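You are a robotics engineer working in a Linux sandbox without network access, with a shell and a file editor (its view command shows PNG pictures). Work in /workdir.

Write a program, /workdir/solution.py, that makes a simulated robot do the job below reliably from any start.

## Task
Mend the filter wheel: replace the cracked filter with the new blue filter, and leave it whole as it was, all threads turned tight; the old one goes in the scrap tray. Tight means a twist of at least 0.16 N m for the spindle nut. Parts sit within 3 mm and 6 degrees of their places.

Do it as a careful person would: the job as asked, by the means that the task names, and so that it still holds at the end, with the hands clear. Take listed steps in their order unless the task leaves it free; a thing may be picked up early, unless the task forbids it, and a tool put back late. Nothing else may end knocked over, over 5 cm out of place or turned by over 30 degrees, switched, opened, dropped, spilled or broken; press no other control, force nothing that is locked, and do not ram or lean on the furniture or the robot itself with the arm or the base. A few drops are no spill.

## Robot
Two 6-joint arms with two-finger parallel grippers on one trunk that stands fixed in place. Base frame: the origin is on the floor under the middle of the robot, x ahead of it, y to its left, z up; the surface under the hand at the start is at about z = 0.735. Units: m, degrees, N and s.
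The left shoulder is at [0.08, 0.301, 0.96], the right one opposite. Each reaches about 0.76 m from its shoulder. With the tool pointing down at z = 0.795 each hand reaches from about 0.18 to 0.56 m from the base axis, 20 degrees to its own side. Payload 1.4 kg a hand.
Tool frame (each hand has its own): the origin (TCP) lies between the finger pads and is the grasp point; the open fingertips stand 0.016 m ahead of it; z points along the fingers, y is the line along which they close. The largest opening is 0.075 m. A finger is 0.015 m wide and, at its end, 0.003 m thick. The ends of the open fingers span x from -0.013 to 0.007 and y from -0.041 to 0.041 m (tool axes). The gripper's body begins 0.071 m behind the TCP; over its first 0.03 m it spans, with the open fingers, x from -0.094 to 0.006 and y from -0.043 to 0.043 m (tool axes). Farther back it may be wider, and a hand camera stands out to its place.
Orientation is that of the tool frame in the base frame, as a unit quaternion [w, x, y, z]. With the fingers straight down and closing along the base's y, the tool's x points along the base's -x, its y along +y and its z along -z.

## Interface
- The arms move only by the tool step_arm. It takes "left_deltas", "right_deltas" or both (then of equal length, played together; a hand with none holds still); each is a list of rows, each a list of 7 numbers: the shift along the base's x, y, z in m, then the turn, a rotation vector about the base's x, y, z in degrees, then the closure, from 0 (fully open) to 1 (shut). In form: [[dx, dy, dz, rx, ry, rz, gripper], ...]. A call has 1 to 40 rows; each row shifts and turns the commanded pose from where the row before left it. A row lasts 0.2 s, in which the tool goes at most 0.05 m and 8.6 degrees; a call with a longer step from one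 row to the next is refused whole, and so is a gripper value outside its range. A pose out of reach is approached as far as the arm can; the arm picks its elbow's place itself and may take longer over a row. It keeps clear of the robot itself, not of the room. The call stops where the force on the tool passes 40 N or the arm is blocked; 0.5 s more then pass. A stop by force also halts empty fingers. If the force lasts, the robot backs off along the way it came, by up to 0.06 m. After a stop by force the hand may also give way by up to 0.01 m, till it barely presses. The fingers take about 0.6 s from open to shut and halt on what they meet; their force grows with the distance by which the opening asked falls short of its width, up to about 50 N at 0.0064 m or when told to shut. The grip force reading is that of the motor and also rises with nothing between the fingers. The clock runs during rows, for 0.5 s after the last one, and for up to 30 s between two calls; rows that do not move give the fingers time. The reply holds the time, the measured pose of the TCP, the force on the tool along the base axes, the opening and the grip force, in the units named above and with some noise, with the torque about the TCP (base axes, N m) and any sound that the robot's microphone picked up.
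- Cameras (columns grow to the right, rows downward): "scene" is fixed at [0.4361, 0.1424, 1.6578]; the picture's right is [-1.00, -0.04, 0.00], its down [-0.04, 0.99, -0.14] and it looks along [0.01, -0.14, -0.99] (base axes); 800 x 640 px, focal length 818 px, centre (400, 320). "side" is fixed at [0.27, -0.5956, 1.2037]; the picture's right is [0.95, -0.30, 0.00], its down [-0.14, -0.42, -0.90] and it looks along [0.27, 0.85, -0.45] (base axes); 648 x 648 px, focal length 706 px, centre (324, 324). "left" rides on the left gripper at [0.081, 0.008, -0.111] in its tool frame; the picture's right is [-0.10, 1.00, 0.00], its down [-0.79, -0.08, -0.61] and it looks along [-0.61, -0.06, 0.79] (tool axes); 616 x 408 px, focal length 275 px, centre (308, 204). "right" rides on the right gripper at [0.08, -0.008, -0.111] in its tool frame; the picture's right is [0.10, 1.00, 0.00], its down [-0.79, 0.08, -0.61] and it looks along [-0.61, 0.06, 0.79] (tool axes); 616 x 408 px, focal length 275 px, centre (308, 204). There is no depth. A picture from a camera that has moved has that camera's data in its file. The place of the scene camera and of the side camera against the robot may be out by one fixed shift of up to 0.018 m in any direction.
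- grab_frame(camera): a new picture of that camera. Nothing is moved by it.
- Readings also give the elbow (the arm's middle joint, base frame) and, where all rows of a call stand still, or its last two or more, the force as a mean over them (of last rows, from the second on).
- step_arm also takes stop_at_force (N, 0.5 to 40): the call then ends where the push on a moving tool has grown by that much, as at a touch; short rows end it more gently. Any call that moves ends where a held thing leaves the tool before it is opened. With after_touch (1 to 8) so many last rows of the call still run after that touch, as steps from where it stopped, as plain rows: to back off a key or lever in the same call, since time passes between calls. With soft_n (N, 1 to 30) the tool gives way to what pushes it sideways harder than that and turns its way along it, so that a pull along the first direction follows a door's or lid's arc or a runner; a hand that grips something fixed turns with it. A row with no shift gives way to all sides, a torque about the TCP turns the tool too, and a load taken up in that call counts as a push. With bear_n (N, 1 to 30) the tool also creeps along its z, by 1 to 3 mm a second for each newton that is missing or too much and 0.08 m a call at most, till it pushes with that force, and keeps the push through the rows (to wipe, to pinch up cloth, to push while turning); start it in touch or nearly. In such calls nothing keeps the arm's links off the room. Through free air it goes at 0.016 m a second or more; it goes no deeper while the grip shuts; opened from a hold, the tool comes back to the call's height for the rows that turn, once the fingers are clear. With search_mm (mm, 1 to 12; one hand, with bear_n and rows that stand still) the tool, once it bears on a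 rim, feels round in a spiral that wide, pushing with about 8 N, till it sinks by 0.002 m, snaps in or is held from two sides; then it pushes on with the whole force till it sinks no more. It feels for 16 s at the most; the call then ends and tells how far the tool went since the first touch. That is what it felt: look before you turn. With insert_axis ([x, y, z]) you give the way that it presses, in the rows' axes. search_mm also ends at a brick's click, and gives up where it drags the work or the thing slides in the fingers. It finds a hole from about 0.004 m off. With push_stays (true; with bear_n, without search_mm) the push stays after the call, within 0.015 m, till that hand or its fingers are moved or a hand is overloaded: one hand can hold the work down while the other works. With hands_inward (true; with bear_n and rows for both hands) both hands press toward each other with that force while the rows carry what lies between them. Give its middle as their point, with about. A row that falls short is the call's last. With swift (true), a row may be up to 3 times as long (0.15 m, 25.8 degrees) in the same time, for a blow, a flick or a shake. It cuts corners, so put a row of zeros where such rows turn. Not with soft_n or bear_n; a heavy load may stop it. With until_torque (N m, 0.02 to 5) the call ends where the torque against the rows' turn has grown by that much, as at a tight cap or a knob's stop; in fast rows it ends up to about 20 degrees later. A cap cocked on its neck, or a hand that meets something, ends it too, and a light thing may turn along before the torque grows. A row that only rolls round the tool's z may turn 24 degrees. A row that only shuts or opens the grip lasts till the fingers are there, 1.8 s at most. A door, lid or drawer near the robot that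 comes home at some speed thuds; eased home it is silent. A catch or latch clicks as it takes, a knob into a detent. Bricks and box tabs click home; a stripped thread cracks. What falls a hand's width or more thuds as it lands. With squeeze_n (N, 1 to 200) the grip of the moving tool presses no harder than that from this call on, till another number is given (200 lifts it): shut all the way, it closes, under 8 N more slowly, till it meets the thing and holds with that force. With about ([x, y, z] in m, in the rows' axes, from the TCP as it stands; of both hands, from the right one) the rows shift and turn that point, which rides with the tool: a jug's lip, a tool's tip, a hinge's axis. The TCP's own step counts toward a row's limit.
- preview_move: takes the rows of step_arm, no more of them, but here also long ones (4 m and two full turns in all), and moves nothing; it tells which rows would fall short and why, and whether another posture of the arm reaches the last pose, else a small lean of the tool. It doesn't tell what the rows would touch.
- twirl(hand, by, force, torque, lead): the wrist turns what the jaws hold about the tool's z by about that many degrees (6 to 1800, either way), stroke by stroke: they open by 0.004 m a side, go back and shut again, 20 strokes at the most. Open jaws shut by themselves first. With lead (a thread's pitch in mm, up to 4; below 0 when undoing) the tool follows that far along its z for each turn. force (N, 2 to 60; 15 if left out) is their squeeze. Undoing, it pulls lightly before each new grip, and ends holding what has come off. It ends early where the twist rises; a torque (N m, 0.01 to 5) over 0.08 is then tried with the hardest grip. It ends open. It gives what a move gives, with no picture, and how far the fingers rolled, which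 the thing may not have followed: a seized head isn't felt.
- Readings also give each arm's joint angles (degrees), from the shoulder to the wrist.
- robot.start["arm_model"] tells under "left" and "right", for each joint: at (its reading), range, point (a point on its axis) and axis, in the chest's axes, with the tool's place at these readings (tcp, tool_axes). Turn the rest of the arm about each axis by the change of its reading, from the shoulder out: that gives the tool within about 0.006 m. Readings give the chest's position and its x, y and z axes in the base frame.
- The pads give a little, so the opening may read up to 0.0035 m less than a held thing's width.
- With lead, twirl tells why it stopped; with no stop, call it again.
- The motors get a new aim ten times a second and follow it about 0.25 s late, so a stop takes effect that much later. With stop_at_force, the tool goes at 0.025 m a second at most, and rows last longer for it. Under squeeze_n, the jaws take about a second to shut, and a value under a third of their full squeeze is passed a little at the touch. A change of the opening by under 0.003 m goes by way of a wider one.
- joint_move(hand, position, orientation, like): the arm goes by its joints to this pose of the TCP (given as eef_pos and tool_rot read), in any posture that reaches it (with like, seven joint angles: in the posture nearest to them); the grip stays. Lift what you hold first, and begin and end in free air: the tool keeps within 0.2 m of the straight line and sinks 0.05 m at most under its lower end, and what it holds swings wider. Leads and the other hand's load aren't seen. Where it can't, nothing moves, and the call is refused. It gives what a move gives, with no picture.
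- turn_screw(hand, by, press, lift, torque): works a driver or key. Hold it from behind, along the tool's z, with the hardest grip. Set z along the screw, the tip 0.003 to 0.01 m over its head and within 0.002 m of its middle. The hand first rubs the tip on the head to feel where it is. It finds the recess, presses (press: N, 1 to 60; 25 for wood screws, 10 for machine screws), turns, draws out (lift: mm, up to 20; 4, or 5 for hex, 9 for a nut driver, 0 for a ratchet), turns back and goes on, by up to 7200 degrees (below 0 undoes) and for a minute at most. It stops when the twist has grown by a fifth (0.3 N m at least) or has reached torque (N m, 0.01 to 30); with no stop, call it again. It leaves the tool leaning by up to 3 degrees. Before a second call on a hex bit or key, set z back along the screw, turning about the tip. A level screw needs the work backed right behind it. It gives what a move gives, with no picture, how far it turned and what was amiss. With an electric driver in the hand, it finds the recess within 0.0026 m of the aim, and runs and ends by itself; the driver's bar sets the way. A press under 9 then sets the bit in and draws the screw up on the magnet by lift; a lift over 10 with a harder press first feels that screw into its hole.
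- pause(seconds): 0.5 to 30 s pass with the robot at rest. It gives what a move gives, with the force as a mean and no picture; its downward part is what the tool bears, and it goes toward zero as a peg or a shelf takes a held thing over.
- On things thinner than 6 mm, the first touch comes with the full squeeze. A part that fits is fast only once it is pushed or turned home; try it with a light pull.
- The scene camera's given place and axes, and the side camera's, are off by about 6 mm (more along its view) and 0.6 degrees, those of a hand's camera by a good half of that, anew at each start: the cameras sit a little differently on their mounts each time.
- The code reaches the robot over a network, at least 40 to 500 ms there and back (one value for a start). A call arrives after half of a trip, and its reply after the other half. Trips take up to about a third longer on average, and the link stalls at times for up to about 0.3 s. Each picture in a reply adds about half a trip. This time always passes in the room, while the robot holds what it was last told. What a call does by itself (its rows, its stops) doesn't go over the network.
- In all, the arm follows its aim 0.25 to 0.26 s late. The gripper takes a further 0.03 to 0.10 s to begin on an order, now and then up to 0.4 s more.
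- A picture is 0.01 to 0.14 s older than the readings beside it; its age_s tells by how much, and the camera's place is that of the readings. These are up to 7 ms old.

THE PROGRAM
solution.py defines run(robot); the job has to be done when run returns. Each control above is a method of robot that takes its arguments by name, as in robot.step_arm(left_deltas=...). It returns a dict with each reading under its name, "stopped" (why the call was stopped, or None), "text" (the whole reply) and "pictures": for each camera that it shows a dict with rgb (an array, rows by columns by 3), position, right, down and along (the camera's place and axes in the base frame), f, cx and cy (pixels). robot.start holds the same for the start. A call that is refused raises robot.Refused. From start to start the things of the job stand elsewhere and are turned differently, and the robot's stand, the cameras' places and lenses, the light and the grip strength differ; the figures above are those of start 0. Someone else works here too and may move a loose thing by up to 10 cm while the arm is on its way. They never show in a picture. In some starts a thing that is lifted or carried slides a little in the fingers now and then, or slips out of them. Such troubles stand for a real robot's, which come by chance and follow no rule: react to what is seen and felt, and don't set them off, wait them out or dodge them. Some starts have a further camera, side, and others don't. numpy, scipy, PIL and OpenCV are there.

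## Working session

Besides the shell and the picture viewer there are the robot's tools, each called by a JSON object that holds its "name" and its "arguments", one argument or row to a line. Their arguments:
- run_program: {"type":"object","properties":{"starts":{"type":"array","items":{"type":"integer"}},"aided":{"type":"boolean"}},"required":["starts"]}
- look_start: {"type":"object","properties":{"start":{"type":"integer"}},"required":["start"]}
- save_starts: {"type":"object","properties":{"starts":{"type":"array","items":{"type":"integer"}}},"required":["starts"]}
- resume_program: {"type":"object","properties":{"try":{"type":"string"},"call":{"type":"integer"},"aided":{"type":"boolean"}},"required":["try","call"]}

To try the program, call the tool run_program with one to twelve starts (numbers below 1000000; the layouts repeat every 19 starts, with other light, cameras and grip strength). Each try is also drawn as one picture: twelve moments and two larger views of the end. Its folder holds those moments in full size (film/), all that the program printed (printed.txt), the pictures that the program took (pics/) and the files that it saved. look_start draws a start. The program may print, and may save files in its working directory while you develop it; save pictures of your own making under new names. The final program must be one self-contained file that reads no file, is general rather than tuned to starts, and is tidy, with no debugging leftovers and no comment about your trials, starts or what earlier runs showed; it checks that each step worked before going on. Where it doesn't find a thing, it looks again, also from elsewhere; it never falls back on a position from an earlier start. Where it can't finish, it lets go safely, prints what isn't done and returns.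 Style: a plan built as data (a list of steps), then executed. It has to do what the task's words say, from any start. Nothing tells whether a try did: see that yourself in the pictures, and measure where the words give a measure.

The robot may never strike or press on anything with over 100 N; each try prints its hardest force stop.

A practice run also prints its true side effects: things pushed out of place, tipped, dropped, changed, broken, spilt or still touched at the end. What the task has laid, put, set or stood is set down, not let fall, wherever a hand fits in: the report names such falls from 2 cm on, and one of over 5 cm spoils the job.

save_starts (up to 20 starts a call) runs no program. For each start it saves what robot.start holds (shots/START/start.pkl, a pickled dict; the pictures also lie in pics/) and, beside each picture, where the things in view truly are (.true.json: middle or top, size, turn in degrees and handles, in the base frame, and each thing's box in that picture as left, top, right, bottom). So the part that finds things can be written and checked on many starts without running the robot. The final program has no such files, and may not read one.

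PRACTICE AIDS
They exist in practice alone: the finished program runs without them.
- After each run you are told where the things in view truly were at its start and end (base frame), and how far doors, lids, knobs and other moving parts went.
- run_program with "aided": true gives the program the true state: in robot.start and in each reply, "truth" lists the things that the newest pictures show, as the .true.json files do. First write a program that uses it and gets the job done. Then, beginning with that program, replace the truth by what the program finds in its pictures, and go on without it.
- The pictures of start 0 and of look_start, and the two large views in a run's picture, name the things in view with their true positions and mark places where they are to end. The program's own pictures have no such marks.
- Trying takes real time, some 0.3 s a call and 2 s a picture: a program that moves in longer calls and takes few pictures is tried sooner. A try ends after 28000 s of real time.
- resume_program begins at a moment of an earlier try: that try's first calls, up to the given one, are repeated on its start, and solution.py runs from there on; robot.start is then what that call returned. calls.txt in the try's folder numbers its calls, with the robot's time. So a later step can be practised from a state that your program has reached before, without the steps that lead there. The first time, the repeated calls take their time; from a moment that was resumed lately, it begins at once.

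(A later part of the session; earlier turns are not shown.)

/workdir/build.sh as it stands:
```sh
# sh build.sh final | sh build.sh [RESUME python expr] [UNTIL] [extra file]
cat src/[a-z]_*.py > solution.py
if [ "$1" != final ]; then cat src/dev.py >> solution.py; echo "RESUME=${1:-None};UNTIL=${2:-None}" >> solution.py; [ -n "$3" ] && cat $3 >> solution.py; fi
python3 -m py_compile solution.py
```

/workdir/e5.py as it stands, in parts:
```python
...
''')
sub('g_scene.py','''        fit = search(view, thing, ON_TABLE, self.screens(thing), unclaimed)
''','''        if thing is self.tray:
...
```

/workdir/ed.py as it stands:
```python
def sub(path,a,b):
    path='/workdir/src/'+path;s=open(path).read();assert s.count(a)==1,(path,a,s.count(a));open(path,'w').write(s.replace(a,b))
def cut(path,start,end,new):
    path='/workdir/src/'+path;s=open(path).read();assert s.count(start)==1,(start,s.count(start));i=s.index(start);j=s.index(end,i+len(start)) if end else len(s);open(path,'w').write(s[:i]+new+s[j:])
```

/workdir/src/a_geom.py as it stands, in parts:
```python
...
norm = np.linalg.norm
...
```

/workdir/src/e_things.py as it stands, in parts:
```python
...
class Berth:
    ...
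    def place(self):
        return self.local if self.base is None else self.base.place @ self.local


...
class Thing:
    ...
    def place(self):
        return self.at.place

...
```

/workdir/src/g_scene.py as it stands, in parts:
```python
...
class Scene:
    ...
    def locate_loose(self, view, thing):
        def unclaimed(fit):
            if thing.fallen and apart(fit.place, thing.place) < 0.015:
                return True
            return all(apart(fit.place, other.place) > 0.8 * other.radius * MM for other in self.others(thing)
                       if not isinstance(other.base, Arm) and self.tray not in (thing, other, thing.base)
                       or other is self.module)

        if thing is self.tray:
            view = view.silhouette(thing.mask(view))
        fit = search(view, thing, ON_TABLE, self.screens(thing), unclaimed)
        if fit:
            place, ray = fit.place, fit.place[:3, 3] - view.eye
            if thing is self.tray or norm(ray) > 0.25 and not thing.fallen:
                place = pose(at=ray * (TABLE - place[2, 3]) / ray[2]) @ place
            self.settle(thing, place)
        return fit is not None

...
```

```bash
cd /workdir && cat > e6.py <<'EOF'
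from ed import *
sub('g_scene.py',"""        if thing is self.tray:
            view = view.silhouette""","""        if thing is self.tray and not thing.lost and norm(view.eye - thing.place[:3, 3]) < 0.25:
            view = view.silhouette""")
EOF
python3 e6.py && sh build.sh None 1 && awk 'length>120{print FILENAME": "FNR}' src/[a-z]_*.py; grep -n "copy" src/a_geom.py; cat src/dev.py | head -130
```

```text
8:from copy import copy


# ================================================================ development harness
import pickle, time, sys, os
np.set_printoptions(precision=2,suppress=True,linewidth=220)
LOG=open('log.txt','w'); SHOTS=[]; DEV=dict(n=0,truth=[],job=None,clock=0)
def log(*a): print(*a,file=LOG,flush=True)
class Count:
    def __init__(s,robot): s._r=robot;s.start=robot.start;s.Refused=robot.Refused
    def __getattr__(s,k):
        if k.startswith('_'): raise AttributeError(k)
        f=getattr(s._r,k)
        def g(**kw):
            DEV['n']+=1;r=f(**kw);DEV['reply']=r;DEV['clock']=r.get('clock',DEV['clock'])
            if k=='grab_frame': DEV['truth']=r.get('truth',[])
            return r
        return g
def _rel(p):
    m=DEV['job'].scene.module
    return (p[:3,3]-(m.place[:3,3] if m.at else 0))*1e3
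_send=Arm.send
def send(s,rows,**k):
    before=s.place
    try: _send(s,rows,**k)
    finally:
        r=DEV['reply'];who=sys._getframe(1)
        while who.f_code.co_name in('follow','move','send','circle'): who=who.f_back
        extra=''.join(' | '+l for l in r['text'].split('\n') if l and not l.startswith(('left_','right_','chest','clock','left joint','right joint')))
        log(f"{DEV['n']:4d} t{DEV['clock']:.0f} {s.side[0]} {who.f_code.co_name} n{len(rows)} cmd{np.sum(rows,0)[:3]*1e3} got{(s.place-before)[:3,3]*1e3} at{_rel(s.place)} y{yaw_of(s.place):.0f} l{180-tilt_of(s.place):.0f} F{np.array(r[s.side+'_wrist_force'])} Mz{s.twist:.2f} w{s.opening*1e3:.1f}"+(f" STOP {s.stopped}" if s.stopped else '')+extra[:200])
Arm.send=send
_track=track;FITS=[]
def track(view,shape,guess,spread,others=(),*a,**k):
    f=_track(view,shape,guess,spread,others,*a,**k)
    view.fits=getattr(view,'fits',[])+[(shape,f,others,view.camera)]
    who=sys._getframe(1).f_code.co_name
    if who in('<genexpr>','find_near','<listcomp>','identify') or DEV.get('quiet'): view.fits.pop()
    elif who!='search': log(f"       fit {who} share{f.share:.2f} n{f.count} d{(f.place-guess)[:3,3]*1e3} turn{turn_of(f.place[:3,:3]@guess[:3,:3].T)}")
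    return f
_search=search
def search(view,thing,*a,**k):
    n=len(getattr(view,'fits',[]));f=_search(view,thing,*a,**k);tried=getattr(view,'fits',[])[n:]
    if f: log(f"       {thing.name} share{f.share:.2f} n{f.count} tries{len(tried)}"+(f" d{(f.place-thing.place)[:3,3]*1e3} turn{turn_of(f.place[:3,:3]@thing.place[:3,:3].T)}" if thing.at else f" at{f.place[:3,3]}"))
    else: log(f"       {thing.name} NOT FOUND {[round(float(t[1].share),2) for t in tried][:8]}")
    if tried: view.fits=view.fits[:n]+[tried[-1] if f else max(tried,key=lambda t:t[1].share)]
    return f
_near=find_near
def find_near(view,shape,place,spread,others):
    f=_near(view,shape,place,spread,others)
    if f: view.fits=view.fits+[(shape,f,others,view.camera)];log(f"       near share{f.share:.2f} n{f.count} d{(f.place-place)[:3,3]*1e3} turn{turn_of(f.place[:3,:3]@place[:3,:3].T)}")
    else: log('       near NONE')
    return f
_observe=Scene.observe
def flush():
    v=DEV.pop('view',None)
    if v is None: return
    marks=[];c=v.camera
    for shape,f,others,cam in getattr(v,'fits',[]):
        v.camera=cam;marks.append(v.project(carry(f.place,shape.outline(v,f.place,others)[0])).astype(np.float32))
    v.camera=c
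    SHOTS.append(dict(v.meta,rgb=cv2.imencode('.png',v.rgb)[1].tobytes(),camera=c,given=v.given,fingers=cv2.imencode('.png',v.fingers)[1].tobytes(),f=v.focal,centre=v.centre,marks=marks,sure=v.sure))
def observe(s,camera):
    flush();who=sys._getframe(1)
    if who.f_code.co_name in('check',): who=who.f_back
    name=getattr(camera,'side',None) or camera.name
    log(f"{DEV['n']+1:4d} look#{len(SHOTS)} {name} {who.f_code.co_name}")
    v=_observe(s,camera);DEV['view']=v
    v.meta=dict(tag=f"{name[0]}:{who.f_code.co_name}",call=DEV['n'],truth=DEV['truth'],step=DEV.get('step'),slot=s.slot,tool=getattr(camera,'place',None),opening=getattr(camera,'opening',0),
        places={k:(t.place,getattr(t.base,'name',None) or getattr(t.base,'side',None),t.lost) for k,t in s.things.items() if t.at})
    load=getattr(camera,'load',None);M=[t for t in DEV['truth'] if t['name']=='filter module']
    if load and M:
        c=carry(load.place,(0,0,load.height*MM/2))-s.module.place[:3,3]
        T=[t for t in DEV['truth'] if load.name.split()[-1] in t['name'] and t['name']!='filter module']
        R=turn(UP*wrap(heading(s.module.place[:3,0])-M[0]['yaw'],180))
        E=[(c-R@(np.array(t['centre'])-(*M[0]['centre'][:2],TABLE)),t) for t in T]
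        if E: e,t=min(E,key=lambda e:norm(e[0]));log(f"       belief-truth {t['name']} {e*1e3} tilt{t['tilt']}/{tilt_of(load.place):.1f}")
    return v
Scene.observe=observe
_choose=Handler.choose
def choose(s,part,source,berth):
    t=time.time();c=_choose(s,part,source,berth);log(f"       choose {part.name} {source.place[:2,3]}->{berth.place[:2,3]}: {c} {time.time()-t:.1f}s");return c
Handler.choose=choose
class Saver(pickle.Pickler):
    def persistent_id(s,o):
        if isinstance(o,Count): return ('robot',)
        if isinstance(o,type) and o.__name__ in('Job','Scene','Arm','FixedCamera','Calibration','Thing','Berth','Grip','Shape','Posture','Tumbled'): return ('cls',o.__name__)
        if callable(o) and getattr(o,'__name__','') in('<lambda>','grooved','wide_below'): return ('none',)
def save_state(job,index):
    with open(f'state_{index}.pkl','wb') as f: Saver(f).dump((job,DEV['n']))
def load_state(path,robot):
    class L(pickle.Unpickler):
        def persistent_load(s,p): return robot if p[0]=='robot' else globals()[p[1]] if p[0]=='cls' else None
    job,DEV['n']=L(open(path,'rb')).load()
    for k,new in make_things().items():
        old=job.scene.things[k];i=old.postures.index(old.posture) if hasattr(old,'postures') else 0;old.__dict__.update({a:b for a,b in new.__dict__.items() if a not in('at','lost','fallen')});old.rest_in(old.postures[i])
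    job.tried=[]
    if job.scene.slot is not None: job.scene.module.body=open_module(job.scene.slot)
    return job
_print=print
def print(*a,**k):
    _print(*a,**k)
    if 'file' not in k: log('PRINT',*a)
ATTEMPTS=5
def run(robot):
    robot=Count(robot);t0=time.time()
    job=DEV['job']=load_state(f'/workdir/runs/{RESUME[0]}/state_{RESUME[1]}.pkl',robot) if RESUME else Job(robot)
    try:
        for index,step in list(enumerate(PLAN))[RESUME[1] if RESUME else 0:UNTIL]:
            DEV['step']=index;save_state(job,index);log(f"STEP {index} {describe(*step)} call {DEV['n']} real {time.time()-t0:.0f}s")
            if not job.perform(*step):
                job.perform(Job.recover);job.perform(Job.withdraw);print('Not done from',describe(*step));return
        save_state(job,UNTIL or len(PLAN));log(f"STEP end call {DEV['n']}")
        if 'extra' in globals(): extra(job)
        if UNTIL is None:
            robot.grab_frame(camera='scene');print('tilted',[(t['name'],t['tilt']) for t in DEV['truth'] if t['tilt']>1])
        print(f"Done t={DEV['clock']:.0f} calls={DEV['n']} pics={len(SHOTS)}")
    finally:
        flush();pickle.dump(SHOTS,open('shots.pkl','wb'))
_identify=Scene.identify
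def identify(s,views,part,spot,span,least):
    t=time.time();n=len(getattr(views[-1],'fits',[]));DEV['quiet']=True;m=_identify(s,views,part,spot,span,least);DEV['quiet']=False;ok=not part.lost
    v=views[-1];v.fits=getattr(v,'fits',[])[:n]+([(part.shape,Fit(part.place,1,1,None),(),v.camera)] if ok else [])
    log(f"       identify {part.name} at{spot*1e3} span{span}: {ok and part.postures.index(part.posture)} {ok and (part.place[:3,3]-spot)*1e3} heading{ok and heading(part.place[:3,0]):.0f} merit{m:.2f} {time.time()-t:.1f}s")
    return m
Scene.identify=identify
```

{"name": "run_program", "arguments": {
  "starts": [258],
  "aided": true
}}

```text
start 258: the program ran to its end; ended at 29 s after 22 calls; force stops 0; side effects: none; picture: runs/048_start258/film.png
truly, at the start (base frame, m): filter module middle [0.511, 0.062, 0.786], turned -103.0 degrees; blue filter middle [0.552, -0.119, 0.744], turned -127.0 degrees; baffle ring middle [0.468, 0.072, 0.786], turned -103.0 degrees; teal filter middle [0.481, 0.029, 0.776], turned -103.0 degrees; baffle ring middle [0.481, 0.029, 0.786], turned -103.0 degrees; green filter middle [0.525, 0.019, 0.776], turned -103.0 degrees; baffle ring middle [0.525, 0.019, 0.786], turned -103.0 degrees; yellow filter middle [0.555, 0.052, 0.776], turned -103.0 degrees; baffle ring middle [0.555, 0.052, 0.786], turned -103.0 degrees; red filter middle [0.542, 0.095, 0.776], turned -103.0 degrees; baffle ring middle [0.542, 0.095, 0.786], turned -103.0 degrees; purple filter middle [0.498, 0.105, 0.776], turned -103.0 degrees; baffle ring middle [0.498, 0.105, 0.786], turned -103.0 degrees; wheel cover middle [0.511, 0.062, 0.801], turned -103.0 degrees; belt pulley middle [0.511, 0.062, 0.818], turned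 -103.0 degrees; spindle nut middle [0.511, 0.062, 0.834], turned -103.0 degrees
truly, at the end (base frame, m): filter module middle [0.511, 0.062, 0.786], turned -103.0 degrees; blue filter middle [0.552, -0.119, 0.744], turned -127.0 degrees; baffle ring middle [0.468, 0.072, 0.786], turned -103.0 degrees; teal filter middle [0.481, 0.029, 0.776], turned -103.0 degrees; baffle ring middle [0.481, 0.029, 0.786], turned -103.0 degrees; green filter middle [0.525, 0.019, 0.776], turned -103.0 degrees; baffle ring middle [0.525, 0.019, 0.786], turned -103.0 degrees; yellow filter middle [0.555, 0.052, 0.776], turned -103.0 degrees; baffle ring middle [0.555, 0.052, 0.786], turned -103.0 degrees; red filter middle [0.542, 0.095, 0.776], turned -103.0 degrees; baffle ring middle [0.542, 0.095, 0.786], turned -103.0 degrees; purple filter middle [0.498, 0.105, 0.776], turned -103.0 degrees; baffle ring middle [0.498, 0.105, 0.786], turned -103.0 degrees; wheel cover middle [0.511, 0.062, 0.801], turned -103.0 degrees; belt pulley middle [0.511, 0.062, 0.818], turned -103.0 degrees; spindle nut middle [0.511, 0.062, 0.834], turned -103.0 degrees
Done t=28 calls=22 pics=6
```

```bash
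cd /workdir && rm -rf old/src_048 && cp -r src old/src_048 && sh build.sh
```

```text
(no output)
```

{"name": "run_program", "arguments": {
  "starts": [310,311,312,313,314,315,316,317,318,258,332,334],
  "aided": true
}}

```text
start 310: the program ran to its end; ended at 1338 s after 1057 calls; force stops 0; side effects: tape was pushed out of place; picture: runs/049_start310/film.png
truly, at the start (base frame, m): filter module middle [0.545, 0.126, 0.786], turned -77.0 degrees; blue filter middle [0.541, -0.026, 0.744], turned 30.0 degrees; baffle ring middle [0.502, 0.116, 0.786], turned -77.0 degrees; teal filter middle [0.532, 0.083, 0.776], turned -77.0 degrees; baffle ring middle [0.532, 0.083, 0.786], turned -77.0 degrees; green filter middle [0.576, 0.093, 0.776], turned -77.0 degrees; baffle ring middle [0.576, 0.093, 0.786], turned -77.0 degrees; yellow filter middle [0.589, 0.136, 0.776], turned -77.0 degrees; baffle ring middle [0.589, 0.136, 0.786], turned -77.0 degrees; red filter middle [0.558, 0.169, 0.776], turned -77.0 degrees; baffle ring middle [0.558, 0.169, 0.786], turned -77.0 degrees; purple filter middle [0.515, 0.159, 0.776], turned -77.0 degrees; baffle ring middle [0.515, 0.159, 0.786], turned -77.0 degrees; wheel cover middle [0.545, 0.126, 0.801], turned -77.0 degrees; belt pulley middle [0.545, 0.126, 0.818], turned -77.0 degrees; spindle nut middle [0.545, 0.126, 0.834], turned -77.0 degrees
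truly, at the end (base frame, m): filter module middle [0.545, 0.126, 0.786], turned -77.0 degrees; blue filter middle [0.502, 0.115, 0.776], turned 51.0 degrees; baffle ring middle [0.502, 0.115, 0.786], turned -77.0 degrees; teal filter middle [0.532, 0.083, 0.776], turned -77.0 degrees; baffle ring middle [0.533, 0.083, 0.786], turned -77.0 degrees; green filter middle [0.576, 0.093, 0.776], turned -77.0 degrees; baffle ring middle [0.576, 0.093, 0.786], turned -77.0 degrees; yellow filter middle [0.589, 0.136, 0.776], turned -77.0 degrees; baffle ring middle [0.589, 0.136, 0.786], turned -77.0 degrees; red filter middle [0.559, 0.169, 0.776], turned -77.0 degrees; baffle ring middle [0.559, 0.168, 0.786], turned -77.0 degrees; purple filter middle [0.515, 0.159, 0.776], turned -77.0 degrees; baffle ring middle [0.515, 0.158, 0.786], turned -77.0 degrees; wheel cover middle [0.546, 0.126, 0.801], turned -77.0 degrees; belt pulley middle [0.546, 0.126, 0.818], turned -60.0 degrees; spindle nut middle [0.545, 0.126, 0.834], turned 0.0 degrees
scrap cracked filter: the scrap tray has moved
scrap cracked filter: the scrap tray has moved
tilted []
Done t=1338 calls=1057 pics=252

start 311: the program ran to its end; ended at 1103 s after 899 calls; force stops 0; side effects: none; picture: runs/049_start311/film.png
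truly, at the start (base frame, m): filter module middle [0.528, 0.209, 0.786], turned -24.0 degrees; blue filter middle [0.381, 0.11, 0.744], turned 146.0 degrees; baffle ring middle [0.51, 0.167, 0.786], turned -24.0 degrees; teal filter middle [0.555, 0.172, 0.776], turned -24.0 degrees; baffle ring middle [0.555, 0.172, 0.786], turned -24.0 degrees; green filter middle [0.573, 0.213, 0.776], turned -24.0 degrees; baffle ring middle [0.573, 0.213, 0.786], turned -24.0 degrees; yellow filter middle [0.547, 0.25, 0.776], turned -24.0 degrees; baffle ring middle [0.547, 0.25, 0.786], turned -24.0 degrees; red filter middle [0.502, 0.245, 0.776], turned -24.0 degrees; baffle ring middle [0.502, 0.245, 0.786], turned -24.0 degrees; purple filter middle [0.484, 0.204, 0.776], turned -24.0 degrees; baffle ring middle [0.484, 0.204, 0.786], turned -24.0 degrees; wheel cover middle [0.528, 0.209, 0.801], turned -24.0 degrees; belt pulley middle [0.528, 0.209, 0.818], turned -24.0 degrees; spindle nut middle [0.528, 0.209, 0.834], turned -24.0 degrees
truly, at the end (base frame, m): filter module middle [0.528, 0.209, 0.786], turned -24.0 degrees; blue filter middle [0.51, 0.168, 0.776], turned 149.0 degrees; baffle ring middle [0.509, 0.168, 0.786], turned -24.0 degrees; teal filter middle [0.555, 0.172, 0.776], turned -24.0 degrees; baffle ring middle [0.555, 0.173, 0.786], turned -24.0 degrees; green filter middle [0.573, 0.213, 0.776], turned -24.0 degrees; baffle ring middle [0.573, 0.213, 0.786], turned -23.0 degrees; yellow filter middle [0.546, 0.25, 0.776], turned -24.0 degrees; baffle ring middle [0.546, 0.25, 0.786], turned -24.0 degrees; red filter middle [0.502, 0.245, 0.776], turned -24.0 degrees; baffle ring middle [0.502, 0.245, 0.786], turned -24.0 degrees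; purple filter middle [0.484, 0.204, 0.776], turned -24.0 degrees; baffle ring middle [0.484, 0.204, 0.786], turned -24.0 degrees; wheel cover middle [0.528, 0.208, 0.801], turned -25.0 degrees; belt pulley middle [0.528, 0.209, 0.818], turned -23.0 degrees; spindle nut middle [0.528, 0.209, 0.834], turned 93.0 degrees
tilted []
Done t=1103 calls=899 pics=222

start 312: the program ran to its end; ended at 1131 s after 874 calls; force stops 0; side effects: none; picture: runs/049_start312/film.png
truly, at the start (base frame, m): filter module middle [0.495, 0.144, 0.786], turned -87.0 degrees; blue filter middle [0.54, -0.018, 0.744], turned 46.0 degrees; baffle ring middle [0.45, 0.141, 0.786], turned -87.0 degrees; teal filter middle [0.475, 0.103, 0.776], turned -87.0 degrees; baffle ring middle [0.475, 0.103, 0.786], turned -87.0 degrees; green filter middle [0.52, 0.106, 0.776], turned -87.0 degrees; baffle ring middle [0.52, 0.106, 0.786], turned -87.0 degrees; yellow filter middle [0.54, 0.146, 0.776], turned -87.0 degrees; baffle ring middle [0.54, 0.146, 0.786], turned -87.0 degrees; red filter middle [0.516, 0.184, 0.776], turned -87.0 degrees; baffle ring middle [0.516, 0.184, 0.786], turned -87.0 degrees; purple filter middle [0.471, 0.181, 0.776], turned -87.0 degrees; baffle ring middle [0.471, 0.181, 0.786], turned -87.0 degrees; wheel cover middle [0.495, 0.144, 0.801], turned -87.0 degrees; belt pulley middle [0.495, 0.144, 0.818], turned -87.0 degrees; spindle nut middle [0.495, 0.144, 0.834], turned -87.0 degrees
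truly, at the end (base frame, m): filter module middle [0.495, 0.144, 0.786], turned -87.0 degrees; blue filter middle [0.45, 0.142, 0.776], turned 45.0 degrees; baffle ring middle [0.45, 0.142, 0.786], turned -107.0 degrees; teal filter middle [0.475, 0.103, 0.776], turned -87.0 degrees; baffle ring middle [0.475, 0.104, 0.786], turned -87.0 degrees; green filter middle [0.519, 0.106, 0.776], turned -87.0 degrees; baffle ring middle [0.519, 0.106, 0.786], turned -87.0 degrees; yellow filter middle [0.54, 0.146, 0.776], turned -87.0 degrees; baffle ring middle [0.54, 0.146, 0.786], turned -87.0 degrees; red filter middle [0.516, 0.184, 0.776], turned -87.0 degrees; baffle ring middle [0.516, 0.183, 0.786], turned -87.0 degrees; purple filter middle [0.471, 0.181, 0.776], turned -87.0 degrees; baffle ring middle [0.471, 0.181, 0.786], turned -87.0 degrees; wheel cover middle [0.496, 0.144, 0.801], turned -87.0 degrees; belt pulley middle [0.495, 0.144, 0.818], turned -87.0 degrees; spindle nut middle [0.495, 0.144, 0.834], turned 26.0 degrees
scrap cracked filter: the cracked filter is not where it was
tilted []
Done t=1131 calls=874 pics=207

start 313: the program ran to its end; ended at 1192 s after 947 calls; force stops 0; side effects: none; picture: runs/049_start313/film.png
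truly, at the start (base frame, m): filter module middle [0.539, 0.185, 0.786], turned -87.0 degrees; blue filter middle [0.689, -0.205, 0.744], turned 105.0 degrees; baffle ring middle [0.494, 0.183, 0.786], turned -87.0 degrees; teal filter middle [0.519, 0.145, 0.776], turned -87.0 degrees; baffle ring middle [0.519, 0.145, 0.786], turned -87.0 degrees; green filter middle [0.564, 0.147, 0.776], turned -87.0 degrees; baffle ring middle [0.564, 0.147, 0.786], turned -87.0 degrees; yellow filter middle [0.584, 0.187, 0.776], turned -87.0 degrees; baffle ring middle [0.584, 0.187, 0.786], turned -87.0 degrees; red filter middle [0.56, 0.225, 0.776], turned -87.0 degrees; baffle ring middle [0.56, 0.225, 0.786], turned -87.0 degrees; purple filter middle [0.515, 0.223, 0.776], turned -87.0 degrees; baffle ring middle [0.515, 0.223, 0.786], turned -87.0 degrees; wheel cover middle [0.539, 0.185, 0.801], turned -87.0 degrees; belt pulley middle [0.539, 0.185, 0.818], turned -87.0 degrees; spindle nut middle [0.539, 0.185, 0.834], turned -87.0 degrees
truly, at the end (base frame, m): filter module middle [0.539, 0.185, 0.786], turned -87.0 degrees; blue filter middle [0.494, 0.182, 0.776], turned 174.0 degrees; baffle ring middle [0.494, 0.182, 0.786], turned -87.0 degrees; teal filter middle [0.519, 0.145, 0.776], turned -87.0 degrees; baffle ring middle [0.519, 0.144, 0.786], turned -86.0 degrees; green filter middle [0.564, 0.147, 0.776], turned -87.0 degrees; baffle ring middle [0.564, 0.148, 0.786], turned -87.0 degrees; yellow filter middle [0.584, 0.188, 0.776], turned -87.0 degrees; baffle ring middle [0.584, 0.188, 0.786], turned -87.0 degrees; red filter middle [0.56, 0.225, 0.776], turned -87.0 degrees; baffle ring middle [0.559, 0.225, 0.786], turned -87.0 degrees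; purple filter middle [0.515, 0.223, 0.776], turned -87.0 degrees; baffle ring middle [0.515, 0.222, 0.786], turned -87.0 degrees; wheel cover middle [0.539, 0.185, 0.801], turned -85.0 degrees; belt pulley middle [0.54, 0.186, 0.818], turned -64.0 degrees; spindle nut middle [0.539, 0.185, 0.834], turned -22.0 degrees
scrap cracked filter: the cracked filter is not where it was
tilted []
Done t=1192 calls=947 pics=214

start 314: the program ran to its end; ended at 1147 s after 883 calls; force stops 0; side effects: none; picture: runs/049_start314/film.png
truly, at the start (base frame, m): filter module middle [0.517, 0.167, 0.786], turned -118.0 degrees; blue filter middle [0.643, -0.03, 0.744], turned 171.0 degrees; baffle ring middle [0.478, 0.188, 0.786], turned -118.0 degrees; teal filter middle [0.479, 0.143, 0.776], turned -118.0 degrees; baffle ring middle [0.479, 0.143, 0.786], turned -118.0 degrees; green filter middle [0.519, 0.122, 0.776], turned -118.0 degrees; baffle ring middle [0.519, 0.122, 0.786], turned -118.0 degrees; yellow filter middle [0.557, 0.146, 0.776], turned -118.0 degrees; baffle ring middle [0.557, 0.146, 0.786], turned -118.0 degrees; red filter middle [0.555, 0.191, 0.776], turned -118.0 degrees; baffle ring middle [0.555, 0.191, 0.786], turned -118.0 degrees; purple filter middle [0.516, 0.212, 0.776], turned -118.0 degrees; baffle ring middle [0.516, 0.212, 0.786], turned -118.0 degrees; wheel cover middle [0.517, 0.167, 0.801], turned -118.0 degrees; belt pulley middle [0.517, 0.167, 0.818], turned -118.0 degrees; spindle nut middle [0.517, 0.167, 0.834], turned -118.0 degrees
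truly, at the end (base frame, m): filter module middle [0.517, 0.167, 0.786], turned -118.0 degrees; blue filter middle [0.477, 0.188, 0.776], turned -170.0 degrees; baffle ring middle [0.477, 0.188, 0.786], turned -119.0 degrees; teal filter middle [0.479, 0.143, 0.776], turned -118.0 degrees; baffle ring middle [0.48, 0.143, 0.786], turned -118.0 degrees; green filter middle [0.519, 0.122, 0.776], turned -118.0 degrees; baffle ring middle [0.519, 0.122, 0.786], turned -118.0 degrees; yellow filter middle [0.557, 0.146, 0.776], turned -118.0 degrees; baffle ring middle [0.557, 0.146, 0.786], turned -118.0 degrees; red filter middle [0.555, 0.191, 0.776], turned -118.0 degrees; baffle ring middle [0.555, 0.191, 0.786], turned -118.0 degrees; purple filter middle [0.516, 0.212, 0.776], turned -118.0 degrees; baffle ring middle [0.516, 0.211, 0.786], turned -118.0 degrees; wheel cover middle [0.517, 0.166, 0.801], turned -118.0 degrees; belt pulley middle [0.517, 0.167, 0.818], turned 172.0 degrees; spindle nut middle [0.517, 0.167, 0.834], turned -4.0 degrees
set aside belt pulley: something is in the way under the belt pulley
tilted []
Done t=1147 calls=883 pics=204

start 315: the program ran to its end; ended at 1173 s after 958 calls; force stops 0; side effects: none; picture: runs/049_start315/film.png
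truly, at the start (base frame, m): filter module middle [0.511, 0.062, 0.786], turned -103.0 degrees; blue filter middle [0.552, -0.119, 0.744], turned -127.0 degrees; baffle ring middle [0.468, 0.072, 0.786], turned -103.0 degrees; teal filter middle [0.481, 0.029, 0.776], turned -103.0 degrees; baffle ring middle [0.481, 0.029, 0.786], turned -103.0 degrees; green filter middle [0.525, 0.019, 0.776], turned -103.0 degrees; baffle ring middle [0.525, 0.019, 0.786], turned -103.0 degrees; yellow filter middle [0.555, 0.052, 0.776], turned -103.0 degrees; baffle ring middle [0.555, 0.052, 0.786], turned -103.0 degrees; red filter middle [0.542, 0.095, 0.776], turned -103.0 degrees; baffle ring middle [0.542, 0.095, 0.786], turned -103.0 degrees; purple filter middle [0.498, 0.105, 0.776], turned -103.0 degrees; baffle ring middle [0.498, 0.105, 0.786], turned -103.0 degrees; wheel cover middle [0.511, 0.062, 0.801], turned -103.0 degrees; belt pulley middle [0.511, 0.062, 0.818], turned -103.0 degrees; spindle nut middle [0.511, 0.062, 0.834], turned -103.0 degrees
truly, at the end (base frame, m): filter module middle [0.511, 0.062, 0.786], turned -103.0 degrees; blue filter middle [0.468, 0.072, 0.776], turned -128.0 degrees; baffle ring middle [0.467, 0.072, 0.786], turned -103.0 degrees; teal filter middle [0.481, 0.029, 0.776], turned -103.0 degrees; baffle ring middle [0.481, 0.03, 0.786], turned -103.0 degrees; green filter middle [0.525, 0.019, 0.776], turned -103.0 degrees; baffle ring middle [0.524, 0.02, 0.786], turned -103.0 degrees; yellow filter middle [0.555, 0.052, 0.776], turned -103.0 degrees; baffle ring middle [0.555, 0.052, 0.786], turned -103.0 degrees; red filter middle [0.542, 0.095, 0.776], turned -103.0 degrees; baffle ring middle [0.542, 0.095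, 0.786], turned -103.0 degrees; purple filter middle [0.498, 0.105, 0.776], turned -103.0 degrees; baffle ring middle [0.498, 0.105, 0.786], turned -103.0 degrees; wheel cover middle [0.512, 0.062, 0.801], turned -102.0 degrees; belt pulley middle [0.511, 0.062, 0.818], turned -96.0 degrees; spindle nut middle [0.511, 0.062, 0.834], turned -28.0 degrees
scrap cracked filter: the cracked filter is not where it was
tilted []
Done t=1172 calls=958 pics=226

start 316: the program ran to its end; ended at 1205 s after 991 calls; force stops 0; side effects: none; picture: runs/049_start316/film.png
truly, at the start (base frame, m): filter module middle [0.537, 0.092, 0.786], turned -91.0 degrees; blue filter middle [0.541, -0.088, 0.744], turned 133.0 degrees; baffle ring middle [0.492, 0.093, 0.786], turned -91.0 degrees; teal filter middle [0.514, 0.054, 0.776], turned -91.0 degrees; baffle ring middle [0.514, 0.054, 0.786], turned -91.0 degrees; green filter middle [0.559, 0.053, 0.776], turned -91.0 degrees; baffle ring middle [0.559, 0.053, 0.786], turned -91.0 degrees; yellow filter middle [0.582, 0.092, 0.776], turned -91.0 degrees; baffle ring middle [0.582, 0.092, 0.786], turned -91.0 degrees; red filter middle [0.56, 0.131, 0.776], turned -91.0 degrees; baffle ring middle [0.56, 0.131, 0.786], turned -91.0 degrees; purple filter middle [0.515, 0.132, 0.776], turned -91.0 degrees; baffle ring middle [0.515, 0.132, 0.786], turned -91.0 degrees; wheel cover middle [0.537, 0.092, 0.801], turned -91.0 degrees; belt pulley middle [0.537, 0.092, 0.818], turned -91.0 degrees; spindle nut middle [0.537, 0.092, 0.834], turned -91.0 degrees
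truly, at the end (base frame, m): filter module middle [0.537, 0.092, 0.786], turned -91.0 degrees; blue filter middle [0.492, 0.092, 0.776], turned 134.0 degrees; baffle ring middle [0.492, 0.092, 0.786], turned -91.0 degrees; teal filter middle [0.514, 0.054, 0.776], turned -91.0 degrees; baffle ring middle [0.514, 0.054, 0.786], turned -91.0 degrees; green filter middle [0.559, 0.053, 0.776], turned -91.0 degrees; baffle ring middle [0.559, 0.054, 0.786], turned -91.0 degrees; yellow filter middle [0.582, 0.092, 0.776], turned -91.0 degrees; baffle ring middle [0.582, 0.092, 0.786], turned -91.0 degrees; red filter middle [0.56, 0.131, 0.776], turned -91.0 degrees; baffle ring middle [0.56, 0.131, 0.786], turned -91.0 degrees; purple filter middle [0.515, 0.132, 0.776], turned -91.0 degrees; baffle ring middle [0.515, 0.131, 0.786], turned -91.0 degrees; wheel cover middle [0.538, 0.092, 0.801], turned -90.0 degrees; belt pulley middle [0.537, 0.092, 0.818], turned -84.0 degrees; spindle nut middle [0.537, 0.092, 0.834], turned -12.0 degrees
fit spindle nut: the spindle nut has moved
tilted []
Done t=1204 calls=991 pics=226

start 317: the program ran to its end; ended at 1040 s after 846 calls; force stops 0; side effects: none; picture: runs/049_start317/film.png
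truly, at the start (base frame, m): filter module middle [0.51, 0.287, 0.786], turned -144.0 degrees; blue filter middle [0.499, -0.011, 0.744], turned -99.0 degrees; baffle ring middle [0.483, 0.323, 0.786], turned -144.0 degrees; teal filter middle [0.465, 0.282, 0.776], turned -144.0 degrees; baffle ring middle [0.465, 0.282, 0.786], turned -144.0 degrees; green filter middle [0.492, 0.246, 0.776], turned -144.0 degrees; baffle ring middle [0.492, 0.246, 0.786], turned -144.0 degrees; yellow filter middle [0.536, 0.25, 0.776], turned -144.0 degrees; baffle ring middle [0.536, 0.25, 0.786], turned -144.0 degrees; red filter middle [0.555, 0.292, 0.776], turned -144.0 degrees; baffle ring middle [0.555, 0.292, 0.786], turned -144.0 degrees; purple filter middle [0.528, 0.328, 0.776], turned -144.0 degrees; baffle ring middle [0.528, 0.328, 0.786], turned -144.0 degrees; wheel cover middle [0.51, 0.287, 0.801], turned -144.0 degrees; belt pulley middle [0.51, 0.287, 0.818], turned -144.0 degrees; spindle nut middle [0.51, 0.287, 0.834], turned -144.0 degrees
truly, at the end (base frame, m): filter module middle [0.51, 0.287, 0.786], turned -144.0 degrees; blue filter middle [0.483, 0.324, 0.776], turned -99.0 degrees; baffle ring middle [0.483, 0.323, 0.786], turned -145.0 degrees; teal filter middle [0.465, 0.282, 0.776], turned -144.0 degrees; baffle ring middle [0.466, 0.282, 0.786], turned -144.0 degrees; green filter middle [0.492, 0.246, 0.776], turned -144.0 degrees; baffle ring middle [0.492, 0.246, 0.786], turned -144.0 degrees; yellow filter middle [0.536, 0.25, 0.776], turned -144.0 degrees; baffle ring middle [0.536, 0.25, 0.786], turned -144.0 degrees; red filter middle [0.554, 0.292, 0.776], turned -144.0 degrees; baffle ring middle [0.554, 0.291, 0.786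], turned -144.0 degrees; purple filter middle [0.528, 0.328, 0.776], turned -144.0 degrees; baffle ring middle [0.528, 0.327, 0.786], turned -144.0 degrees; wheel cover middle [0.51, 0.286, 0.801], turned -145.0 degrees; belt pulley middle [0.511, 0.287, 0.818], turned -144.0 degrees; spindle nut middle [0.51, 0.287, 0.834], turned -141.0 degrees
tilted []
Done t=1040 calls=846 pics=198

start 318: the program ran to its end; ended at 1152 s after 802 calls; force stops 0; side effects: none; picture: runs/049_start318/film.png
truly, at the start (base frame, m): filter module middle [0.434, 0.322, 0.786], turned -32.0 degrees; blue filter middle [0.52, -0.087, 0.744], turned -47.0 degrees; baffle ring middle [0.41, 0.284, 0.786], turned -32.0 degrees; teal filter middle [0.455, 0.282, 0.776], turned -32.0 degrees; baffle ring middle [0.455, 0.282, 0.786], turned -32.0 degrees; green filter middle [0.479, 0.32, 0.776], turned -32.0 degrees; baffle ring middle [0.478, 0.32, 0.786], turned -32.0 degrees; yellow filter middle [0.458, 0.36, 0.776], turned -32.0 degrees; baffle ring middle [0.458, 0.36, 0.786], turned -32.0 degrees; red filter middle [0.413, 0.362, 0.776], turned -32.0 degrees; baffle ring middle [0.413, 0.362, 0.786], turned -32.0 degrees; purple filter middle [0.389, 0.324, 0.776], turned -32.0 degrees; baffle ring middle [0.389, 0.324, 0.786], turned -32.0 degrees; wheel cover middle [0.434, 0.322, 0.801], turned -32.0 degrees; belt pulley middle [0.434, 0.322, 0.818], turned -32.0 degrees; spindle nut middle [0.434, 0.322, 0.834], turned -32.0 degrees
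truly, at the end (base frame, m): filter module middle [0.434, 0.322, 0.786], turned -32.0 degrees; blue filter middle [0.409, 0.284, 0.776], turned -47.0 degrees; baffle ring middle [0.409, 0.284, 0.786], turned -33.0 degrees; teal filter middle [0.454, 0.282, 0.776], turned -32.0 degrees; baffle ring middle [0.454, 0.283, 0.786], turned -32.0 degrees; green filter middle [0.478, 0.32, 0.776], turned -32.0 degrees; baffle ring middle [0.478, 0.32, 0.786], turned -32.0 degrees; yellow filter middle [0.457, 0.36, 0.776], turned -32.0 degrees; baffle ring middle [0.457, 0.36, 0.786], turned -32.0 degrees; red filter middle [0.413, 0.362, 0.776], turned -32.0 degrees; baffle ring middle [0.413, 0.361, 0.786], turned -32.0 degrees; purple filter middle [0.389, 0.324, 0.776], turned -32.0 degrees; baffle ring middle [0.389, 0.324, 0.786], turned -32.0 degrees; wheel cover middle [0.433, 0.322, 0.801], turned -32.0 degrees; belt pulley middle [0.433, 0.322, 0.818], turned -32.0 degrees; spindle nut middle [0.434, 0.322, 0.834], turned 78.0 degrees
tilted []
Done t=1151 calls=802 pics=184

start 258: the program ran to its end; ended at 1039 s after 795 calls; force stops 0; side effects: none; picture: runs/049_start258/film.png
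truly, at the start (base frame, m): filter module middle [0.511, 0.062, 0.786], turned -103.0 degrees; blue filter middle [0.552, -0.119, 0.744], turned -127.0 degrees; baffle ring middle [0.468, 0.072, 0.786], turned -103.0 degrees; teal filter middle [0.481, 0.029, 0.776], turned -103.0 degrees; baffle ring middle [0.481, 0.029, 0.786], turned -103.0 degrees; green filter middle [0.525, 0.019, 0.776], turned -103.0 degrees; baffle ring middle [0.525, 0.019, 0.786], turned -103.0 degrees; yellow filter middle [0.555, 0.052, 0.776], turned -103.0 degrees; baffle ring middle [0.555, 0.052, 0.786], turned -103.0 degrees; red filter middle [0.542, 0.095, 0.776], turned -103.0 degrees; baffle ring middle [0.542, 0.095, 0.786], turned -103.0 degrees; purple filter middle [0.498, 0.105, 0.776], turned -103.0 degrees; baffle ring middle [0.498, 0.105, 0.786], turned -103.0 degrees; wheel cover middle [0.511, 0.062, 0.801], turned -103.0 degrees; belt pulley middle [0.511, 0.062, 0.818], turned -103.0 degrees; spindle nut middle [0.511, 0.062, 0.834], turned -103.0 degrees
truly, at the end (base frame, m): filter module middle [0.511, 0.062, 0.786], turned -103.0 degrees; blue filter middle [0.467, 0.073, 0.776], turned -130.0 degrees; baffle ring middle [0.467, 0.073, 0.786], turned -84.0 degrees; teal filter middle [0.481, 0.029, 0.776], turned -103.0 degrees; baffle ring middle [0.481, 0.03, 0.786], turned -103.0 degrees; green filter middle [0.525, 0.019, 0.776], turned -103.0 degrees; baffle ring middle [0.525, 0.019, 0.786], turned -103.0 degrees; yellow filter middle [0.555, 0.052, 0.776], turned -103.0 degrees; baffle ring middle [0.555, 0.052, 0.786], turned -103.0 degrees; red filter middle [0.542, 0.095, 0.776], turned -103.0 degrees; baffle ring middle [0.542, 0.095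, 0.786], turned -102.0 degrees; purple filter middle [0.499, 0.105, 0.776], turned -103.0 degrees; baffle ring middle [0.499, 0.105, 0.786], turned -102.0 degrees; wheel cover middle [0.512, 0.063, 0.801], turned -105.0 degrees; belt pulley middle [0.511, 0.062, 0.818], turned -100.0 degrees; spindle nut middle [0.341, 0.346, 0.744], turned -22.0 degrees
scrap cracked filter: the cracked filter is not where it was
fit new filter: the new filter has moved
fit spindle nut: the spindle nut slipped out of the fingers
fit spindle nut: the spindle nut is out of reach
fit spindle nut: the spindle nut is out of reach
fit spindle nut: the spindle nut is out of reach
fit spindle nut: the spindle nut is out of reach
Not done from fit spindle nut

start 332: the program ran to its end; ended at 1270 s after 1024 calls; force stops 0; side effects: none; picture: runs/049_start332/film.png
truly, at the start (base frame, m): filter module middle [0.539, 0.185, 0.786], turned -87.0 degrees; blue filter middle [0.689, -0.205, 0.744], turned 105.0 degrees; baffle ring middle [0.494, 0.183, 0.786], turned -87.0 degrees; teal filter middle [0.519, 0.145, 0.776], turned -87.0 degrees; baffle ring middle [0.519, 0.145, 0.786], turned -87.0 degrees; green filter middle [0.564, 0.147, 0.776], turned -87.0 degrees; baffle ring middle [0.564, 0.147, 0.786], turned -87.0 degrees; yellow filter middle [0.584, 0.187, 0.776], turned -87.0 degrees; baffle ring middle [0.584, 0.187, 0.786], turned -87.0 degrees; red filter middle [0.56, 0.225, 0.776], turned -87.0 degrees; baffle ring middle [0.56, 0.225, 0.786], turned -87.0 degrees; purple filter middle [0.515, 0.223, 0.776], turned -87.0 degrees; baffle ring middle [0.515, 0.223, 0.786], turned -87.0 degrees; wheel cover middle [0.539, 0.185, 0.801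], turned -87.0 degrees; belt pulley middle [0.539, 0.185, 0.818], turned -87.0 degrees; spindle nut middle [0.539, 0.185, 0.834], turned -87.0 degrees
truly, at the end (base frame, m): filter module middle [0.539, 0.185, 0.786], turned -87.0 degrees; blue filter middle [0.494, 0.182, 0.776], turned 175.0 degrees; baffle ring middle [0.494, 0.182, 0.786], turned -87.0 degrees; teal filter middle [0.519, 0.145, 0.776], turned -87.0 degrees; baffle ring middle [0.519, 0.145, 0.786], turned -87.0 degrees; green filter middle [0.564, 0.147, 0.776], turned -87.0 degrees; baffle ring middle [0.564, 0.148, 0.786], turned -87.0 degrees; yellow filter middle [0.584, 0.187, 0.776], turned -87.0 degrees; baffle ring middle [0.584, 0.188, 0.786], turned -87.0 degrees; red filter middle [0.56, 0.225, 0.776], turned -87.0 degrees; baffle ring middle [0.56, 0.225, 0.786], turned -87.0 degrees; purple filter middle [0.515, 0.223, 0.776], turned -87.0 degrees; baffle ring middle [0.515, 0.222, 0.786], turned -87.0 degrees; wheel cover middle [0.54, 0.185, 0.801], turned -87.0 degrees; belt pulley middle [0.539, 0.185, 0.818], turned -88.0 degrees; spindle nut middle [0.539, 0.185, 0.834], turned 33.0 degrees
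scrap cracked filter: the scrap tray is not where it was
scrap cracked filter: the cracked filter is not where it was
tilted []
Done t=1270 calls=1024 pics=237

start 334: the program ran to its end; ended at 1595 s after 1102 calls; force stops 0; side effects: none; picture: runs/049_start334/film.png
truly, at the start (base frame, m): filter module middle [0.511, 0.062, 0.786], turned -103.0 degrees; blue filter middle [0.552, -0.119, 0.744], turned -127.0 degrees; baffle ring middle [0.468, 0.072, 0.786], turned -103.0 degrees; teal filter middle [0.481, 0.029, 0.776], turned -103.0 degrees; baffle ring middle [0.481, 0.029, 0.786], turned -103.0 degrees; green filter middle [0.525, 0.019, 0.776], turned -103.0 degrees; baffle ring middle [0.525, 0.019, 0.786], turned -103.0 degrees; yellow filter middle [0.555, 0.052, 0.776], turned -103.0 degrees; baffle ring middle [0.555, 0.052, 0.786], turned -103.0 degrees; red filter middle [0.542, 0.095, 0.776], turned -103.0 degrees; baffle ring middle [0.542, 0.095, 0.786], turned -103.0 degrees; purple filter middle [0.498, 0.105, 0.776], turned -103.0 degrees; baffle ring middle [0.498, 0.105, 0.786], turned -103.0 degrees; wheel cover middle [0.511, 0.062, 0.801], turned -103.0 degrees; belt pulley middle [0.511, 0.062, 0.818], turned -103.0 degrees; spindle nut middle [0.511, 0.062, 0.834], turned -103.0 degrees
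truly, at the end (base frame, m): filter module middle [0.511, 0.062, 0.786], turned -103.0 degrees; blue filter middle [0.468, 0.072, 0.776], turned -127.0 degrees; baffle ring middle [0.467, 0.072, 0.786], turned -103.0 degrees; teal filter middle [0.481, 0.029, 0.776], turned -103.0 degrees; baffle ring middle [0.481, 0.03, 0.786], turned -103.0 degrees; green filter middle [0.525, 0.019, 0.776], turned -103.0 degrees; baffle ring middle [0.525, 0.02, 0.786], turned -103.0 degrees; yellow filter middle [0.555, 0.052, 0.776], turned -103.0 degrees; baffle ring middle [0.555, 0.052, 0.786], turned -103.0 degrees; red filter middle [0.542, 0.095, 0.776], turned -103.0 degrees; baffle ring middle [0.542, 0.095, 0.786], turned -103.0 degrees; purple filter middle [0.498, 0.105, 0.776], turned -103.0 degrees; baffle ring middle [0.498, 0.105, 0.786], turned -103.0 degrees; wheel cover middle [0.511, 0.062, 0.801], turned -104.0 degrees; belt pulley middle [0.512, 0.062, 0.818], turned -73.0 degrees; spindle nut middle [0.511, 0.062, 0.834], turned -33.0 degrees
scrap cracked filter: the cracked filter is not where it was
tilted []
Done t=1594 calls=1102 pics=267
```

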